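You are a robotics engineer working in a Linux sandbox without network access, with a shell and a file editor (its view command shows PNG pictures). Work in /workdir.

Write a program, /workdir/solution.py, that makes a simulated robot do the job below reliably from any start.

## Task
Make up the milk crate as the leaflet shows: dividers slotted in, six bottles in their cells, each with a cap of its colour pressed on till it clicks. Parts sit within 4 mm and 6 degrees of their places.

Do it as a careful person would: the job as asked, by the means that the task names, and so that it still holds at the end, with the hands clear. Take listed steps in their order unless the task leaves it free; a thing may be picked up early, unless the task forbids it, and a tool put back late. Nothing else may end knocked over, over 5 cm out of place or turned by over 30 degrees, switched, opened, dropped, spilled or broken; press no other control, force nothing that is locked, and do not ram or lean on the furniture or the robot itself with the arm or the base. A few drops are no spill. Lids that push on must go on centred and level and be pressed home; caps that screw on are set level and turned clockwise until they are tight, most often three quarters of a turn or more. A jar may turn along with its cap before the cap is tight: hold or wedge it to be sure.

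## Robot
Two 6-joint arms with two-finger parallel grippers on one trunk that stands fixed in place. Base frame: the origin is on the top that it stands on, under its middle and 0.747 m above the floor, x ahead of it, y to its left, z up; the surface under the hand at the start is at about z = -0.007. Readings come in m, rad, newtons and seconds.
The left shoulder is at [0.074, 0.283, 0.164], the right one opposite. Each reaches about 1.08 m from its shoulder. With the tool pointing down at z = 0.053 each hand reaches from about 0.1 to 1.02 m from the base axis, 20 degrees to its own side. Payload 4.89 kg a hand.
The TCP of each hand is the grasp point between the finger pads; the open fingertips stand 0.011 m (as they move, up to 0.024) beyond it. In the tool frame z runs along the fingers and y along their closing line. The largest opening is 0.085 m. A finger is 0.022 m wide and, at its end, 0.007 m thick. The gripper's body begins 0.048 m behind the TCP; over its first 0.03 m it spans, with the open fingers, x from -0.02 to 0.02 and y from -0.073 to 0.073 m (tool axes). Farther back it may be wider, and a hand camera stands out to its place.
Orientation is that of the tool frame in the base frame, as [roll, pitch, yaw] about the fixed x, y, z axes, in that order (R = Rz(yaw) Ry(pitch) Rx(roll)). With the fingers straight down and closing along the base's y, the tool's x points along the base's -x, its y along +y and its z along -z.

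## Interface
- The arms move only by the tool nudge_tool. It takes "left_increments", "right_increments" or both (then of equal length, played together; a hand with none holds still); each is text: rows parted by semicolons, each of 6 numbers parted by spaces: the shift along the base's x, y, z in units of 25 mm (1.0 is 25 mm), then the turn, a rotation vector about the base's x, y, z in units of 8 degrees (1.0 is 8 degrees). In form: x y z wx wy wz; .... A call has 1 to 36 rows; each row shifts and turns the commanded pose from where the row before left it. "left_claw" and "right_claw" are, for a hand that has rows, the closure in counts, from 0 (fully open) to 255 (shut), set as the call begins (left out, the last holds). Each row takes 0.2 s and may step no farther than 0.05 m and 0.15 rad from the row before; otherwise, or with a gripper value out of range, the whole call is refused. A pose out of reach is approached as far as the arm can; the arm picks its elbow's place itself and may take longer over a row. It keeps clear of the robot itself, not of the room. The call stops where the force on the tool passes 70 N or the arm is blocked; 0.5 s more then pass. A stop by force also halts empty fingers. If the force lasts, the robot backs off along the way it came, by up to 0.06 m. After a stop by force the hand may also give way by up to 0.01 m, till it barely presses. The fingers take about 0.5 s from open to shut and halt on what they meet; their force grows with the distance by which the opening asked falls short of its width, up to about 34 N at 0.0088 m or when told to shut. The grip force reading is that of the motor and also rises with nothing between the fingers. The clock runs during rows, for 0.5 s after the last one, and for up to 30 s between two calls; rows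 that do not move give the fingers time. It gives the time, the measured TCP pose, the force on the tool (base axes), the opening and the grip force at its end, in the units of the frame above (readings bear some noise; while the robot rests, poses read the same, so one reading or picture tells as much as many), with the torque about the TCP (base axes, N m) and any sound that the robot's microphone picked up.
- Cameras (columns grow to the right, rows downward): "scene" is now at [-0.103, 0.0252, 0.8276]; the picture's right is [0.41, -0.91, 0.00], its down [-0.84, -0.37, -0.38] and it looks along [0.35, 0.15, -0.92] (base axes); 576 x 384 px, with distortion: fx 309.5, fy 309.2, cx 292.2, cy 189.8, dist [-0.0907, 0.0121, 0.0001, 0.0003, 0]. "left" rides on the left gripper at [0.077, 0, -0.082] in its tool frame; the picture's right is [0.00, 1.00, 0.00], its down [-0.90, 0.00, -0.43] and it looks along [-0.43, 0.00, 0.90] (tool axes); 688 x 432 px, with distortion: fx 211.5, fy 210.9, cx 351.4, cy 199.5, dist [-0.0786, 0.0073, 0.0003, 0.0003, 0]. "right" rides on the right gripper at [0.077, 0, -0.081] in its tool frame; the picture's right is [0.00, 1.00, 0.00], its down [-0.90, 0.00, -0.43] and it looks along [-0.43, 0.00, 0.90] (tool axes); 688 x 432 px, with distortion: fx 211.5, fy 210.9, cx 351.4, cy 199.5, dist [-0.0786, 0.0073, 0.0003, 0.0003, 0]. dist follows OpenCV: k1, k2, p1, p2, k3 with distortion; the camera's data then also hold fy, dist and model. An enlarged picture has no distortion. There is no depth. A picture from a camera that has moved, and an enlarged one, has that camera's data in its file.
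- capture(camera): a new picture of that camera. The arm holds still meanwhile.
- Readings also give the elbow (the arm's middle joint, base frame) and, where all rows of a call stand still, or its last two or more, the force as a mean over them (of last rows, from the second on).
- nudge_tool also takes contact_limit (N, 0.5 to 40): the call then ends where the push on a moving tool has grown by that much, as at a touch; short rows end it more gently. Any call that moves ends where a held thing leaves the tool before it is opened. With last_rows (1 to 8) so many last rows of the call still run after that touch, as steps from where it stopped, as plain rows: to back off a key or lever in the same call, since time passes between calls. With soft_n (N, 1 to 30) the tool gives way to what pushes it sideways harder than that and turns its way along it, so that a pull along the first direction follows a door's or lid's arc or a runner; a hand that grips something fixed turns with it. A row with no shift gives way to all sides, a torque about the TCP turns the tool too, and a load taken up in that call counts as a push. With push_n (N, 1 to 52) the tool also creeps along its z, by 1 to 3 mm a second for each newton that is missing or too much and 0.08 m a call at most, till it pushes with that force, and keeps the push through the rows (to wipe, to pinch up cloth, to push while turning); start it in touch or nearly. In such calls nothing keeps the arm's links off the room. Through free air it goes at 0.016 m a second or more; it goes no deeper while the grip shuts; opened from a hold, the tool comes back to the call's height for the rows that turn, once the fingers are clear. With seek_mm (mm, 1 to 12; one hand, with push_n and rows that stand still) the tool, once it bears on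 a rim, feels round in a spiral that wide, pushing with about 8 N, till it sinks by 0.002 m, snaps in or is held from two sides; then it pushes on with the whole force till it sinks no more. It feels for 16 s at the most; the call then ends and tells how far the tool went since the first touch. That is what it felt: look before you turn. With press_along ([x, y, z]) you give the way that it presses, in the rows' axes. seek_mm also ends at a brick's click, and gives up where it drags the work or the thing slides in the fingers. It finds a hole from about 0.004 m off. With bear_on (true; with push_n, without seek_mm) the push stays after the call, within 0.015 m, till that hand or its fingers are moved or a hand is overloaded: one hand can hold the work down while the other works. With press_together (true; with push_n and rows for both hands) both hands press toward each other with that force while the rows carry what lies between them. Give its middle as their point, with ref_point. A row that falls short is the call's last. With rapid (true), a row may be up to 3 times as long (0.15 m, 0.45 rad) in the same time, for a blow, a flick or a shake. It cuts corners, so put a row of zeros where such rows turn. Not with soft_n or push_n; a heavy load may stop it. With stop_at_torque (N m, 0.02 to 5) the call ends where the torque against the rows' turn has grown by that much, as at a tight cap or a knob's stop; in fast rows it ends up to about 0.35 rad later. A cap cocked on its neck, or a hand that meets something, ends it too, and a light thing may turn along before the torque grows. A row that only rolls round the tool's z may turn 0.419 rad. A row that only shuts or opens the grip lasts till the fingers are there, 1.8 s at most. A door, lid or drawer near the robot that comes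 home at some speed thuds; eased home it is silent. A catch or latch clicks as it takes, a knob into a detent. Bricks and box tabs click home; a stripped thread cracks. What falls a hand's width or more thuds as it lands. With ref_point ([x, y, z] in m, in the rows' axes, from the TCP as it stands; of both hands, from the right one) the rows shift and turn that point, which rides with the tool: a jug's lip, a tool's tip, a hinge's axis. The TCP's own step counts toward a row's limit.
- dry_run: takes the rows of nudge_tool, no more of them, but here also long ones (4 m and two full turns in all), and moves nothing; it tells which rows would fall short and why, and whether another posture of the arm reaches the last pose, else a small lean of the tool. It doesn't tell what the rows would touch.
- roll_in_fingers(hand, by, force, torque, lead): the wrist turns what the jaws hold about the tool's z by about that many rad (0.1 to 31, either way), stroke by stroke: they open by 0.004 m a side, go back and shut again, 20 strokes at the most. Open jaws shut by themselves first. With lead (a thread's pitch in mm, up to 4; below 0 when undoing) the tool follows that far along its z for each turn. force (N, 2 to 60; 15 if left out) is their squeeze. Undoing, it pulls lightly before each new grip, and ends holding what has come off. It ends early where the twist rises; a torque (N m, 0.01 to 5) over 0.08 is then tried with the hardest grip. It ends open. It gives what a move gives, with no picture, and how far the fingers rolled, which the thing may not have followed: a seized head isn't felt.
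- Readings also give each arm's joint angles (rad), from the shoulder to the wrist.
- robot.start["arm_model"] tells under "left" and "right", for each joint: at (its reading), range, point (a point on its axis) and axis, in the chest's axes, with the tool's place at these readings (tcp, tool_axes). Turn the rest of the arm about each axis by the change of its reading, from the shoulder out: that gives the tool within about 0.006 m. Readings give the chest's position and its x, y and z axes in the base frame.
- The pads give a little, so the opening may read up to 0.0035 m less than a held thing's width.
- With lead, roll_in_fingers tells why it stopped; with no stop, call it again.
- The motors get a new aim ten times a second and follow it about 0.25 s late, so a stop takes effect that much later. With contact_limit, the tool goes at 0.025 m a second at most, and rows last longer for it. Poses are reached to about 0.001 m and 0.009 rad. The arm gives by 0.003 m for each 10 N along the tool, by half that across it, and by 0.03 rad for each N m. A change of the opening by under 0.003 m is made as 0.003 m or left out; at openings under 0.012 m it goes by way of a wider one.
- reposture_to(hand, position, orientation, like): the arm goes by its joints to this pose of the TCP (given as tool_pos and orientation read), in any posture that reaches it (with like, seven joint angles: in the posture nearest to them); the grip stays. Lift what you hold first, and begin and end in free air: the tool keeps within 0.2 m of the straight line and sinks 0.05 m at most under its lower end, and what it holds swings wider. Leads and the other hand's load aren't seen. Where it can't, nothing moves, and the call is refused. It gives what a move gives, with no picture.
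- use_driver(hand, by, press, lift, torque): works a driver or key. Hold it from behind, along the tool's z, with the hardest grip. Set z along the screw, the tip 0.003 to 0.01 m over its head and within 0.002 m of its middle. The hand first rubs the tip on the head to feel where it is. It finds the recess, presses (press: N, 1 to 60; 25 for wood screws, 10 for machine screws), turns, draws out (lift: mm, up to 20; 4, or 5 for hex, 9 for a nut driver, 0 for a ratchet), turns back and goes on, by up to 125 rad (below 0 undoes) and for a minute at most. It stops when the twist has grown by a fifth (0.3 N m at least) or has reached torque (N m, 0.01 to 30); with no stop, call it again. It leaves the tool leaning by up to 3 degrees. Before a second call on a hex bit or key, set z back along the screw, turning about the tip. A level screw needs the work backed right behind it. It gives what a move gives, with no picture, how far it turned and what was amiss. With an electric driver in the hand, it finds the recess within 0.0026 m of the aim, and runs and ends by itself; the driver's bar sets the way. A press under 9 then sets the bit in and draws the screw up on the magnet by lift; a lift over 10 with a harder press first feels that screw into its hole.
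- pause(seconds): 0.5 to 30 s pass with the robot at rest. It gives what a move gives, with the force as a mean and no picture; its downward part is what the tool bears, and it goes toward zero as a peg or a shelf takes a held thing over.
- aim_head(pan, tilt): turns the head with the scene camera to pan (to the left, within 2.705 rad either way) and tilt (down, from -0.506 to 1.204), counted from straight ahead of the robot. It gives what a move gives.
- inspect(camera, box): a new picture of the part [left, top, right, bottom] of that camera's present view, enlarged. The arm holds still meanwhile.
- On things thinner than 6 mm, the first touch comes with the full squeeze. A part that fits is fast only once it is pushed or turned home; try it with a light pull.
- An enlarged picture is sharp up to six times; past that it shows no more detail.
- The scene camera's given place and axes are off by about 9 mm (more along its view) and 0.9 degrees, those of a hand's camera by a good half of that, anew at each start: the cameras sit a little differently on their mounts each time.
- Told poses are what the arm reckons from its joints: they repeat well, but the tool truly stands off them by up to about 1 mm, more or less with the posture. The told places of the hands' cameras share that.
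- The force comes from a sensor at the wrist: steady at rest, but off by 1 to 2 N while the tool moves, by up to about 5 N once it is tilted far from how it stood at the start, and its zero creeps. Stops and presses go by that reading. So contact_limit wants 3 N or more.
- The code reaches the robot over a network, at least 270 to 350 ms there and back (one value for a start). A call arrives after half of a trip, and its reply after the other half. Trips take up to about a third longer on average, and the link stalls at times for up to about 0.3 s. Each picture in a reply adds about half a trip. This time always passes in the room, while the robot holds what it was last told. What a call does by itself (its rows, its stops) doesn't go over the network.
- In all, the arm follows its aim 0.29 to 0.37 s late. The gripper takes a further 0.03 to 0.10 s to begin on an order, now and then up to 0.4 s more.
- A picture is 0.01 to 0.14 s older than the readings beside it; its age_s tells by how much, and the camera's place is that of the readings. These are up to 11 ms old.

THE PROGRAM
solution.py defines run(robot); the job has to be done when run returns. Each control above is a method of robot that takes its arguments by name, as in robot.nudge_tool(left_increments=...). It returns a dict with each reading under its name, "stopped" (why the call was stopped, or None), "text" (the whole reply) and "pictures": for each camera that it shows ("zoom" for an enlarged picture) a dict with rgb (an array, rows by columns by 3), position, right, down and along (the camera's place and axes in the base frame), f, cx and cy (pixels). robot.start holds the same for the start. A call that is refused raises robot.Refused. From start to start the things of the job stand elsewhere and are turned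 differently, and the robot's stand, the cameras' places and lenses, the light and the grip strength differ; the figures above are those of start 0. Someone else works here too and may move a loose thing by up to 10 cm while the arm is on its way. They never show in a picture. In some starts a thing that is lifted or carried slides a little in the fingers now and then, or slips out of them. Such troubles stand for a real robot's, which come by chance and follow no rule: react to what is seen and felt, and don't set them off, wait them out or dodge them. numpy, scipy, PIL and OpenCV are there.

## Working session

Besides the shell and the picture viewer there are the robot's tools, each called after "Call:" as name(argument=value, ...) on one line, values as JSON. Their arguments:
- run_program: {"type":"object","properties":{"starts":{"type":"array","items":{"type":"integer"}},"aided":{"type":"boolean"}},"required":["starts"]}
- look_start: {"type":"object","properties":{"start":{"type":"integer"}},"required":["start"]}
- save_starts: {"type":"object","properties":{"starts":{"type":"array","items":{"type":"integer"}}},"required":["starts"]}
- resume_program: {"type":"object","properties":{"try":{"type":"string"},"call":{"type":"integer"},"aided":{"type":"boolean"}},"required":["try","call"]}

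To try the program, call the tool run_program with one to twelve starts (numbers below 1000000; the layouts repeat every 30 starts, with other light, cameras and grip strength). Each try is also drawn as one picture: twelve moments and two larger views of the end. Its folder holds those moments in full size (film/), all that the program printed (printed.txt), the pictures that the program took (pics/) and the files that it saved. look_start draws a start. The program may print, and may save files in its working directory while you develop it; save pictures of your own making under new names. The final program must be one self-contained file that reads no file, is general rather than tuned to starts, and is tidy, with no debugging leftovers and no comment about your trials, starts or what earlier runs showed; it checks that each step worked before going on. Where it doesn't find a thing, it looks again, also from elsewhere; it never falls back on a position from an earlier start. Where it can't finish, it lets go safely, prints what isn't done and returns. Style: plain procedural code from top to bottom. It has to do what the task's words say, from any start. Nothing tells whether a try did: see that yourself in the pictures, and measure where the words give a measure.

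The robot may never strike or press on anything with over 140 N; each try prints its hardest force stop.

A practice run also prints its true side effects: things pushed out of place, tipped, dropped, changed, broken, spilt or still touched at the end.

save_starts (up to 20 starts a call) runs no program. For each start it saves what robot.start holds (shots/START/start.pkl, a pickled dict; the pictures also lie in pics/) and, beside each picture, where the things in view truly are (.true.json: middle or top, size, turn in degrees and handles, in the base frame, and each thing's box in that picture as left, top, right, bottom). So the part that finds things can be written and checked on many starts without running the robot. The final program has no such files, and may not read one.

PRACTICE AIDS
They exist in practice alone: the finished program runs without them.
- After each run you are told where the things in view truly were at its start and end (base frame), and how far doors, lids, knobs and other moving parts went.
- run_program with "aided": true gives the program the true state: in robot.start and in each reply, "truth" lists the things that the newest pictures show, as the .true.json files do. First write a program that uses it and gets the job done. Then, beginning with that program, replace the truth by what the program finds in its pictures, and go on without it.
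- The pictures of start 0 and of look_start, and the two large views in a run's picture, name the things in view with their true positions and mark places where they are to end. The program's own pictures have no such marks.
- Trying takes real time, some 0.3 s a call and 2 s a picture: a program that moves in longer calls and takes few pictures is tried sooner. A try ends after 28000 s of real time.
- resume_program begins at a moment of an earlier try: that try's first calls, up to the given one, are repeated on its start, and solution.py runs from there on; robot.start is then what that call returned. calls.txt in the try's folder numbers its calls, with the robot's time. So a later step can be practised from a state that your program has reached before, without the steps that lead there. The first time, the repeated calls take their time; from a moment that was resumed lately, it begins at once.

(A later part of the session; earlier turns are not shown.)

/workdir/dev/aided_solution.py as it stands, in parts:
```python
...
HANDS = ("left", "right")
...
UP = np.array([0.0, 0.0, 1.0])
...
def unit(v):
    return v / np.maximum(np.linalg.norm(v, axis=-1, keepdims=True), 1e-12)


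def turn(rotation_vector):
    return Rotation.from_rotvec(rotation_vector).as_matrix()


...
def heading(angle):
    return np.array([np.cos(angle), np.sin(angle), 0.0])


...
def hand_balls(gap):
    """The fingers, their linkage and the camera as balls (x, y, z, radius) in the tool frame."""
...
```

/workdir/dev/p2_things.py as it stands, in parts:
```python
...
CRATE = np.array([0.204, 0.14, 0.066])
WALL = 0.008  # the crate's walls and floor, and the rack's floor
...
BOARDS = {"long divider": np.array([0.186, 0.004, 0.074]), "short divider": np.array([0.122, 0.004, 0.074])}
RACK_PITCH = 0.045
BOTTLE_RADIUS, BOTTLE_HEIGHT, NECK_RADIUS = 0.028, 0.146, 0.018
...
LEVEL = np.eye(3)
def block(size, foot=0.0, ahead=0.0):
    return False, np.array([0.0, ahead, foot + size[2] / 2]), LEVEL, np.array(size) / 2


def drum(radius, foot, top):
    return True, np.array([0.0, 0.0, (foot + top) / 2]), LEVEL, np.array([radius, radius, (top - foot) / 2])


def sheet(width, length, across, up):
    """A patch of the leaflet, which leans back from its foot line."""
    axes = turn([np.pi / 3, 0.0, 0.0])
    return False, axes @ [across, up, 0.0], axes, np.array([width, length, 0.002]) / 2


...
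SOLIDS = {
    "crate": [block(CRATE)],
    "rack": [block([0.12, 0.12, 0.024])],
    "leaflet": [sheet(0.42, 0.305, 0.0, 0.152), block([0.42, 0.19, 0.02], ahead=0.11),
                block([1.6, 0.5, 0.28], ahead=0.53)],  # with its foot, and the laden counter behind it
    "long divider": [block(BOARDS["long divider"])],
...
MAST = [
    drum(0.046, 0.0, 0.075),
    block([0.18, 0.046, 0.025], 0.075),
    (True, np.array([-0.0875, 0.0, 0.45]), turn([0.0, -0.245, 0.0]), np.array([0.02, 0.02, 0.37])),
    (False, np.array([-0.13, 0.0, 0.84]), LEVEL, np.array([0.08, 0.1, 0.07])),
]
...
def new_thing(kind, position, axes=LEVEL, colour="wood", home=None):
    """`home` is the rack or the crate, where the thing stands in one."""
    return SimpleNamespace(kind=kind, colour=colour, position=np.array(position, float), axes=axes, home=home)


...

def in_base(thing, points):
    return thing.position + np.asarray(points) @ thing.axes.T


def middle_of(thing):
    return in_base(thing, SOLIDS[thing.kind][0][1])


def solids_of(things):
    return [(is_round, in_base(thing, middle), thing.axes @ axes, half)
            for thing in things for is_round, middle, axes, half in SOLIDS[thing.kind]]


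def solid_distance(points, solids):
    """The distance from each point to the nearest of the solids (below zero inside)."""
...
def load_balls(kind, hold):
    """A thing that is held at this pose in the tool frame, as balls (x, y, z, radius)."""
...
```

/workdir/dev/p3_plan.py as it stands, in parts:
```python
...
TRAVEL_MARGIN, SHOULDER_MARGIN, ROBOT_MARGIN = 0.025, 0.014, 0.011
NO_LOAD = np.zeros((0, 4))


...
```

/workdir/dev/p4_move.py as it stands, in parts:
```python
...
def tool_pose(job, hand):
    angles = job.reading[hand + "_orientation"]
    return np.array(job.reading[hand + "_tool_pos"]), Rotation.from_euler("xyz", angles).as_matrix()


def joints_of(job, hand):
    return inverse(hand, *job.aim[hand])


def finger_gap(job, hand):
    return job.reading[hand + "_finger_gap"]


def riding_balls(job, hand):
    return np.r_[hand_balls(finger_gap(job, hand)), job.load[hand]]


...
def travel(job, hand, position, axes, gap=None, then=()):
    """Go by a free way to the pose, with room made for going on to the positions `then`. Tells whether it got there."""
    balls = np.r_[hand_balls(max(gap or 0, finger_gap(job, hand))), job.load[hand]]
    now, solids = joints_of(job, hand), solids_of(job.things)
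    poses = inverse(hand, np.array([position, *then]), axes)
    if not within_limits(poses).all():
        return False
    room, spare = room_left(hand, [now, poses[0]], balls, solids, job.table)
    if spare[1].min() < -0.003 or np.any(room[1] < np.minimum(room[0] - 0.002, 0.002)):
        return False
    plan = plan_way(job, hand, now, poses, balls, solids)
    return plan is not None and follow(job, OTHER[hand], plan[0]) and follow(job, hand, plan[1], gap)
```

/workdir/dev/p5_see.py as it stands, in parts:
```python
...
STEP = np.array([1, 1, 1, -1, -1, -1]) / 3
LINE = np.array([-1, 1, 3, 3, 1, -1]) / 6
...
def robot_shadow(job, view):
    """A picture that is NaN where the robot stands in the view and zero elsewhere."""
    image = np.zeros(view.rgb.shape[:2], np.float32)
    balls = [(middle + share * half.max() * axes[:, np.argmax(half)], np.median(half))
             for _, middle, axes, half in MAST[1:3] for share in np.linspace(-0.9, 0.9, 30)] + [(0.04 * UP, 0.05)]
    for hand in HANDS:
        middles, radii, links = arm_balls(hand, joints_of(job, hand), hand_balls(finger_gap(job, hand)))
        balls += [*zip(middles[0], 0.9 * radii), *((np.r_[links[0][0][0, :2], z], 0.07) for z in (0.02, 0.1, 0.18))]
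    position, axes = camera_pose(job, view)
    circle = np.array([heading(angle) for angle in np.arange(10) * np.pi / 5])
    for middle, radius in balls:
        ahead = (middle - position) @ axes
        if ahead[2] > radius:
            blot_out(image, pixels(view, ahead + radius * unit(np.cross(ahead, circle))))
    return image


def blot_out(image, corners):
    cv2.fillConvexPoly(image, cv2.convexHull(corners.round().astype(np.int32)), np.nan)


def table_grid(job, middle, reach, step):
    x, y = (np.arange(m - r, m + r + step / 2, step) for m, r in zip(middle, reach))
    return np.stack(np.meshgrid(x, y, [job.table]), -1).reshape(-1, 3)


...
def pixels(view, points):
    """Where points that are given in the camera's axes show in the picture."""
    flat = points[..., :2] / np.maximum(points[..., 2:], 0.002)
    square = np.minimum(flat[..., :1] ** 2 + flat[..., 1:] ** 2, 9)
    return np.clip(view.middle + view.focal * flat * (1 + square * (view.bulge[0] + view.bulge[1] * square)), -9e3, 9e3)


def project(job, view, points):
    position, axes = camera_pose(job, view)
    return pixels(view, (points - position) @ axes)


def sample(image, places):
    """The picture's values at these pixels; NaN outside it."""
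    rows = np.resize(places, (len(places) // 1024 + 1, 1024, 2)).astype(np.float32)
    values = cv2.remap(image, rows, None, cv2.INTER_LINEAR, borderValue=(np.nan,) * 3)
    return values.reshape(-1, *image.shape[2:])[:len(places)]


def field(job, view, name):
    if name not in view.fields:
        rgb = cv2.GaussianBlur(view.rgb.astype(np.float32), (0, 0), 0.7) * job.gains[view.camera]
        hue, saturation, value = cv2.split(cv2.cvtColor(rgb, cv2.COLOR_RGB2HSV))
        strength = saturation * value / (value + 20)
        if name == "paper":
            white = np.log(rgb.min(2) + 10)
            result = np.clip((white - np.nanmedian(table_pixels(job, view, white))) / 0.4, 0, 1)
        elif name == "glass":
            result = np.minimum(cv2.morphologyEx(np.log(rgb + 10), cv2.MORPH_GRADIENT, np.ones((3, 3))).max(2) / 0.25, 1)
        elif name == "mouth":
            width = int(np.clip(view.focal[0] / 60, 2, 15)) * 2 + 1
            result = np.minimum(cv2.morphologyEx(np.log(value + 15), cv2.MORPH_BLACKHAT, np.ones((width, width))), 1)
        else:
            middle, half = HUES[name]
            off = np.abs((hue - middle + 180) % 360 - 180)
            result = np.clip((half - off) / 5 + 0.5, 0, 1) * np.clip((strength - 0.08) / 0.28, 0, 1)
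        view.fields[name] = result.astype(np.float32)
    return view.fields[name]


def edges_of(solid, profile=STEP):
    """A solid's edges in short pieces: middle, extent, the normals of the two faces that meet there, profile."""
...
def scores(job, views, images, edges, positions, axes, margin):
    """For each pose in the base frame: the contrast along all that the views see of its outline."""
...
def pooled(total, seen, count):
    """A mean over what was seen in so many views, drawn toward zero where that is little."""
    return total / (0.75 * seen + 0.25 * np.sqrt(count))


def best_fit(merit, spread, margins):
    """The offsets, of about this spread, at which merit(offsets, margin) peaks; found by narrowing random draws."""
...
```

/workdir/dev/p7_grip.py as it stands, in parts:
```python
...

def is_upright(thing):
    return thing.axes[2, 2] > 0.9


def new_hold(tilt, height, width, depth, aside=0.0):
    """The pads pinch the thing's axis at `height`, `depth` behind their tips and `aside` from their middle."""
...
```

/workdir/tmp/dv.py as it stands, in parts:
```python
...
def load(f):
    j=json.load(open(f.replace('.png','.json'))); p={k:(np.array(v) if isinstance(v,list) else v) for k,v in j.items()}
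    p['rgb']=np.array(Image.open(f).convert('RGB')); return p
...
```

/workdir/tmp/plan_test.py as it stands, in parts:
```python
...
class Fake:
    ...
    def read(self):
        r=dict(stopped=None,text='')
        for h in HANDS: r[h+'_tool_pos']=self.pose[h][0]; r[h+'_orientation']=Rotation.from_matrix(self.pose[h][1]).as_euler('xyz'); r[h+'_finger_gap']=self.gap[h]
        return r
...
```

```bash
cd /workdir && cp -r dev dev_bak1 && python - <<'E'
import re
s=open('dev/p5_see.py').read()
s=s.replace('''        elif name == "mouth":
            width = int(np.clip(view.focal[0] / 60, 2, 15)) * 2 + 1
            result = np.minimum(cv2.morphologyEx(np.log(value + 15), cv2.MORPH_BLACKHAT, np.ones((width, width))), 1)
''','''        elif name == "dark line":
            width = int(np.clip(view.focal[0] / 60, 2, 15)) * 2 + 1
            result = np.minimum(cv2.morphologyEx(np.log(value + 15), cv2.MORPH_BLACKHAT, np.ones((width, width))), 1)
        elif name == "light wood":
            light = cv2.morphologyEx(np.log(value + 10), cv2.MORPH_TOPHAT, np.ones((19, 19)))
            result = np.minimum(light / 0.6, 1) * field(job, view, "wood")
''')
s=s.replace('''            blot_out(image, pixels(view, ahead + radius * unit(np.cross(ahead, circle))))
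    return image
''','''            blot_out(image, pixels(view, ahead + radius * unit(np.cross(ahead, circle))))
    for hand in HANDS:
        if job.held[hand]:
            blot_out(image, project(job, view, hull_points(job, held_thing(job, hand))))
    return image
''')
s=s.replace("is NaN where the robot stands in the view","is NaN where the robot and what it holds stand in the view")
open('dev/p5_see.py','w').write(s)
s=open('dev/p4_move.py').read()
s=s.replace('''def riding_balls(job, hand):
    return np.r_[hand_balls(finger_gap(job, hand)), job.load[hand]]
''','''def held_thing(job, hand):
    """The thing in the hand, with its pose brought up to date."""
    grip, (position, axes) = job.held[hand], tool_pose(job, hand)
    grip.thing.position, grip.thing.axes = position + axes @ grip.hold.position, axes @ grip.hold.axes
    return grip.thing


def riding_balls(job, hand, gap=0.0):
    grip, balls = job.held[hand], hand_balls(max(gap, finger_gap(job, hand)))
    return np.r_[balls, load_balls(grip.thing.kind, grip.hold)] if grip else balls
''')
s=s.replace('''    balls = np.r_[hand_balls(max(gap or 0, finger_gap(job, hand))), job.load[hand]]
    now, solids = joints_of(job, hand), solids_of(job.things)
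''','''    now, solids, balls = joints_of(job, hand), solids_of(job.things), riding_balls(job, hand, gap or 0)
''')
open('dev/p4_move.py','w').write(s)
s=open('dev/p3_plan.py').read()
s=s.replace("NO_LOAD = np.zeros((0, 4))\n","")
open('dev/p3_plan.py','w').write(s)
E
cat > dev/p6_find.py <<'E'
# ---------------------------------------------------------------- finding things

TABLE_MIDDLE, TABLE_REACH = np.array([0.25, 0.0]), np.array([0.5, 0.8])
LABEL = drum(BOTTLE_RADIUS, 0.026, 0.096)
RACK_SEATS = (("long divider", RACK_PITCH), ("short divider", 0.0), ("short divider", -RACK_PITCH))
MOUTH = edges_of(drum(0.0163, BOTTLE_HEIGHT - 0.0001, BOTTLE_HEIGHT), LINE)
BARE_GLASS = np.r_[edges_of(drum(0.0275, 0.001, 0.1), LINE), edges_of(drum(0.0175, 0.122, 0.145), LINE)]
BARE_GLASS = BARE_GLASS[(BARE_GLASS[:, 2] < 0.026) | (BARE_GLASS[:, 2] > 0.125)]
CRATE_CORNERS = np.array(list(itertools.product((-0.5, 0.5), (-0.5, 0.5), (0, 1)))) * CRATE
USUAL_SCORE = {"leaflet": 0.35, "crate": 0.75, "rack": 0.4, "bottle": 0.65, "cap": 0.85, **dict.fromkeys(BOARDS, 0.8)}


def rack_outline(seats):
    return np.concatenate([edges_of(block([0.12, 0.12, WALL]))] +
                          [edges_of(block(BOARDS[kind], WALL, seat)) for kind, seat in seats])


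def outlines():
    """For each kind, the edges of its coloured part."""
    edges = {kind: edges_of(solids[0]) for kind, solids in SOLIDS.items()}
    edges["rack"] = rack_outline(RACK_SEATS)
    edges["leaflet"] = np.r_[edges["leaflet"], edges_of(sheet(0.39, 0.065, 0.0, 0.06), -STEP),
                             edges_of(sheet(0.39, 0.05, 0.0, 0.19), -STEP)]  # the two rows of drawings
    edges["bottle"] = np.r_[edges_of(LABEL), edges_of(drum(BOTTLE_RADIUS, 0.096, 0.1), -STEP)[1::3]]
    return edges


def hull_points(job, thing):
    edges = job.outlines[thing.kind]
    return in_base(thing, edges[:, :3] + 0.002 * edges[:, 6:9])


def attitudes(kind):
    """The ways that a thing can rest on the table, as (offset of its frame, axes)."""
    count = {"leaflet": 48, "rack": 24, "crate": 12, "bottle": 1, "cap": 1}.get(kind, 0)
    ways = [(np.zeros(3), turn(-i * 2 * np.pi / max(count, 24) * UP)) for i in range(count)]
    if kind == "leaflet":
        return [(offset, axes) for offset, axes in ways if axes[0, 1] > 0.45]
    if kind == "bottle" or kind in BOARDS:
        _, middle, _, half = LABEL if kind == "bottle" else SOLIDS[kind][0]
        lying = turn(np.arange(12)[:, None] * np.pi / 12 * UP) @ turn([np.pi / 2, 0.0, 0.0])
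        ways += [(half[1] * UP - axes @ middle, axes) for axes in lying]
    return ways


def unexplained(job, views, colour, but=None):
    """The fields of a colour, without what the robot and the known things cover."""
    images = [field(job, view, colour) + view.hidden for view in views]
    for thing in job.things:
        if but is None or but is not thing and but is not thing.home:
            for view, image in zip(views, images):
                blot_out(image, project(job, view, hull_points(job, thing)))
    return images


def mouths(job, view, places):
    """How clearly a bottle's mouth, a thin dark ring, shows near each place at a standing bottle's height."""
    step = 0.002
    if "rings" not in view.fields:
        grid = table_grid(job, TABLE_MIDDLE, TABLE_REACH, step)
        light = cv2.GaussianBlur(np.log(view.rgb.mean(2, dtype=np.float32) + 10), (0, 0), 0.6)
        flat = sample(light, project(job, view, grid + BOTTLE_HEIGHT * UP)).reshape(-1, len(np.unique(grid[:, 0])))
        rings = 0
        for angle in np.arange(20) * np.pi / 10:
            inside, on, outside = (np.roll(flat, np.round(radius / step * heading(angle)[:2]).astype(int), (1, 0))
                                   for radius in (0.0115, 0.0163, 0.021))
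            rings += np.nan_to_num(np.clip((np.minimum(inside, outside) - on) / 0.12, -0.5, 1)) / 20
        view.fields["rings"] = np.mean([cv2.dilate(rings, np.ones((n, n))) for n in (3, 7, 11, 17)], 0)
    return (sample(view.fields["rings"], (places[:, :2] - TABLE_MIDDLE + TABLE_REACH) / step) +
            sample(view.hidden, project(job, view, places + BOTTLE_HEIGHT * UP)))


def likeness(job, views, images, kind, positions, axes, margin=0.012):
    """How well the views show such a thing at each position: about 1 where it is there."""
    result = scores(job, views, images, job.outlines[kind], positions, axes, margin) / USUAL_SCORE[kind]
    if kind == "bottle" and axes[2, 2] > 0.9:
        rings = [mouths(job, view, positions) for view in views]
        return 1.2 * result + 0.6 * pooled(np.nansum(rings, 0), np.isfinite(rings).sum(0), len(views))
    return result


def candidates(job, views, images, kind, colour, places):
    """The few poses on the table that best suit a thing of this kind."""
    found, kept = [], []
    middles = places + {"cap": 0.01, "bottle": 0.04, "crate": 0.05, "rack": 0.02}.get(kind, 0) * UP
    hints = [sample(cv2.blur(cv2.dilate(np.nan_to_num(image), np.ones((5, 5))), (9, 9)) + 0 * image,
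                    project(job, view, middles)) for view, image in zip(views, images)]
    hints = pooled(np.nansum(hints, 0), np.isfinite(hints).sum(0), len(views))
    places = places[np.argsort(-hints)[:min(1500 if colour in ("wood", "paper") else 200, np.sum(hints > 0.05))]]
    for offset, axes in attitudes(kind) if len(places) else ():
        merit = likeness(job, views, images, kind, places + offset, axes, 0.018)
        found += [(merit[i], places[i], offset, axes) for i in np.argsort(-merit)[:100]]
    for _, place, offset, axes in sorted(found, key=lambda pose: -pose[0]):
        if len(kept) < 8 and all(np.linalg.norm(place - other) > 0.035 for other, _ in kept):
            kept.append((place, new_thing(kind, place + offset, axes, colour)))
    return [thing for _, thing in kept]


def refine(job, views, images, edges, start, spread, margins, frame=LEVEL):
    """The score and the pose at which the edges best suit the fields, within a spread of shifts and turns."""
    position, axes = start
    pivot = axes @ edges[:, :3].mean(0)

    def poses(offsets):
        turns = turn(offsets[..., 3:] @ frame.T)
        return position + offsets[..., :3] @ frame.T + pivot - turns @ pivot, turns @ axes

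    offset, score = best_fit(lambda offsets, margin: scores(job, views, images, edges, *poses(offsets), margin),
                             spread, margins)
    return score, poses(offset)


def settle(job, views, images, thing):
    """Refines a candidate's pose. A lying bottle's label looks much alike four ways; the bare glass tells which."""
    lying = thing.kind == "bottle" and not is_upright(thing)
    middle, fits = in_base(thing, LABEL[1]), []
    for spin in turn(np.arange(4 if lying else 1)[:, None] * np.pi / 2 * UP):
        start = middle + spin @ (thing.position - middle), spin @ thing.axes
        score, pose = refine(job, views, images, job.outlines[thing.kind], start,
                             [0.004, 0.004, 0, 0, 0, 0.2 if lying else 0.1], (0.015, 0.003 if lying else 0.008))
        if lying:
            glass = [field(job, view, "glass") + view.hidden for view in views]
            score += scores(job, views, glass, BARE_GLASS, pose[0][None], pose[1], 0.006)[0]
        fits.append((score, pose))
    thing.position, thing.axes = max(fits, key=lambda fit: fit[0])[1]


def find(job, views, colour, kinds, places, least):
    """Adds to the known things those of these kinds that the views show at one of the places, the clearest first."""
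    kinds, images = list(kinds), unexplained(job, views, colour)
    places = places[solid_distance(places + 0.03 * UP, solids_of(job.things) + MAST) > 0.01]
    options = [thing for kind in sorted(set(kinds)) for thing in candidates(job, views, images, kind, colour, places)]
    while options:
        merits = [likeness(job, views, images, thing.kind, thing.position[None], thing.axes)[0] for thing in options]
        if max(merits) < least:
            break
        thing = options[np.argmax(merits)]
        settle(job, views, images, thing)
        job.things.append(thing)
        kinds.remove(thing.kind)
        images = unexplained(job, views, colour)
        options = [other for other in options if other.kind in kinds and
                   solid_distance(middle_of(other), solids_of([thing])) > 0.012]


def shift(job, thing, position, axes):
    """Gives the thing a new pose; what stands in it goes along."""
    if thing.kind == "crate" and axes[:, 0] @ thing.axes[:, 0] < 0:
        axes = turn(np.pi * UP) @ axes
    spin = axes @ thing.axes.T
    for other in job.things:
        if other.home is thing:
            other.position, other.axes = position + spin @ (other.position - thing.position), spin @ other.axes
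    thing.position, thing.axes = position, axes


def find_again(job, views, thing, least):
    """Looks for a known thing round about its place. Tells whether it was found."""
    known = job.things
    job.things = [other for other in known if other is not thing and other.home is not thing]
    count = len(job.things)
    find(job, views, thing.colour, [thing.kind], table_grid(job, middle_of(thing)[:2], (0.12, 0.12), 0.01), least)
    found, job.things = job.things[count:], known
    if found:
        shift(job, thing, found[0].position, found[0].axes)
    return bool(found)


def keep_track(job, views):
    """Follows the loose things that no longer show at their places but clearly do nearby."""
    for thing in job.things:
        if thing.home is None and thing.kind != "leaflet":
            images = unexplained(job, views, thing.colour, thing)
            here = likeness(job, views, images, thing.kind, thing.position[None], thing.axes)[0]
            if here < 0.35:
                find_again(job, views, thing, 0.55 + max(here, 0))


def measure(job, views, thing):
    """Fits the pose of a thing that is seen from near by. Tells whether it is where it was taken to be."""
    if thing.kind == "bottle" and is_upright(thing):
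        images, edges, least = [field(job, view, "dark line") + view.hidden for view in views], MOUTH, 0.25
    elif thing.kind == "cap":
        images, edges, least = [field(job, view, thing.colour) + view.hidden for view in views], job.outlines["cap"], 0.3
    else:
        images, edges, least = unexplained(job, views, thing.colour, thing), job.outlines[thing.kind], 0.15
    spin = 0 if thing.colour != "wood" and is_upright(thing) else 0.04
    score, pose = refine(job, views, images, edges, (thing.position, thing.axes), [0.004, 0.004, 0, 0, 0, spin],
                         (0.012, 0.002))
    if score > least:
        shift(job, thing, *pose)
    return score > least


def calibrate(job, views, crate, height_doubt):
    """Fits how a camera sits on its mount, and the crate's pose with it, to that camera's close-ups of the crate."""
    corners, seen = CRATE_CORNERS[1::2], []
    for view in views:
        shown = [view], [field(job, view, "wood") + view.hidden], job.outlines["crate"]
        _, pose = refine(job, *shown, (crate.position, crate.axes), [0.008] * 3 + [0, 0, 0.04], (0.025, 0.003))
        score, pose = refine(job, *shown, pose, [0.001] * 3 + [0.01] * 3, (0.003, 0.001))
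        if score > 0.2:
            seen.append((view, project(job, view, pose[0] + corners @ pose[1].T)))

    def misses(x):
        points = crate.position + x[6:9] + corners @ (turn(x[9] * UP) @ crate.axes).T
        result = [x[:3] / 0.01, x[3:6] / 0.015, [x[8] / height_doubt]]
        for view, places in seen:
            ahead = ((points - view.position) @ view.axes - x[:3]) @ turn(x[3:6])
            result.append(((pixels(view, ahead) - places) / view.focal * ahead[:, 2:] / 0.0005).ravel())
        return np.concatenate(result)

    fit = least_squares(misses, np.zeros(10), loss="soft_l1", x_scale=0.001)
    if len(seen) < 4 or np.abs(fit.fun).mean() > 2:
        return False
    job.mounts[views[0].camera] = fit.x[:6]
    shift(job, crate, crate.position + fit.x[6:9], turn(fit.x[9] * UP) @ crate.axes)
    return True


E
python - <<'E'
s=open('/workdir/dev/p7_grip.py').read()
s=s.replace('''def is_upright(thing):
    return thing.axes[2, 2] > 0.9


''','')
open('/workdir/dev/p7_grip.py','w').write(s)
s=open('/workdir/dev/p2_things.py').read()
s=s.replace('''def in_base(''','''def is_upright(thing):
    return thing.axes[2, 2] > 0.9


def in_base(''')
open('/workdir/dev/p2_things.py','w').write(s)
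E
tail -c 200 dev/p7_grip.py | cat -A | tail -4; sed -n 1,12p runs/021_start142/calls.txt | cut -c1-200
```

```text
   distance = min(np.linalg.norm((thing.position - SHOULDER * MIRROR[hand])[:2]) for hand in HANDS)$
    return 100 * max(0.25 - distance, 0) if thing.kind == "bottle" and is_upright(thing) else 0.0$
$
$
1 1.4 s nudge_tool
2 3.1 s nudge_tool
3 4.6 s nudge_tool
4 7.0 s nudge_tool
5 8.5 s aim_head
6 8.9 s capture
7 9.4 s capture
8 9.9 s capture
9 13.2 s nudge_tool
10 13.6 s capture
11 17.3 s nudge_tool
12 17.6 s capture
```

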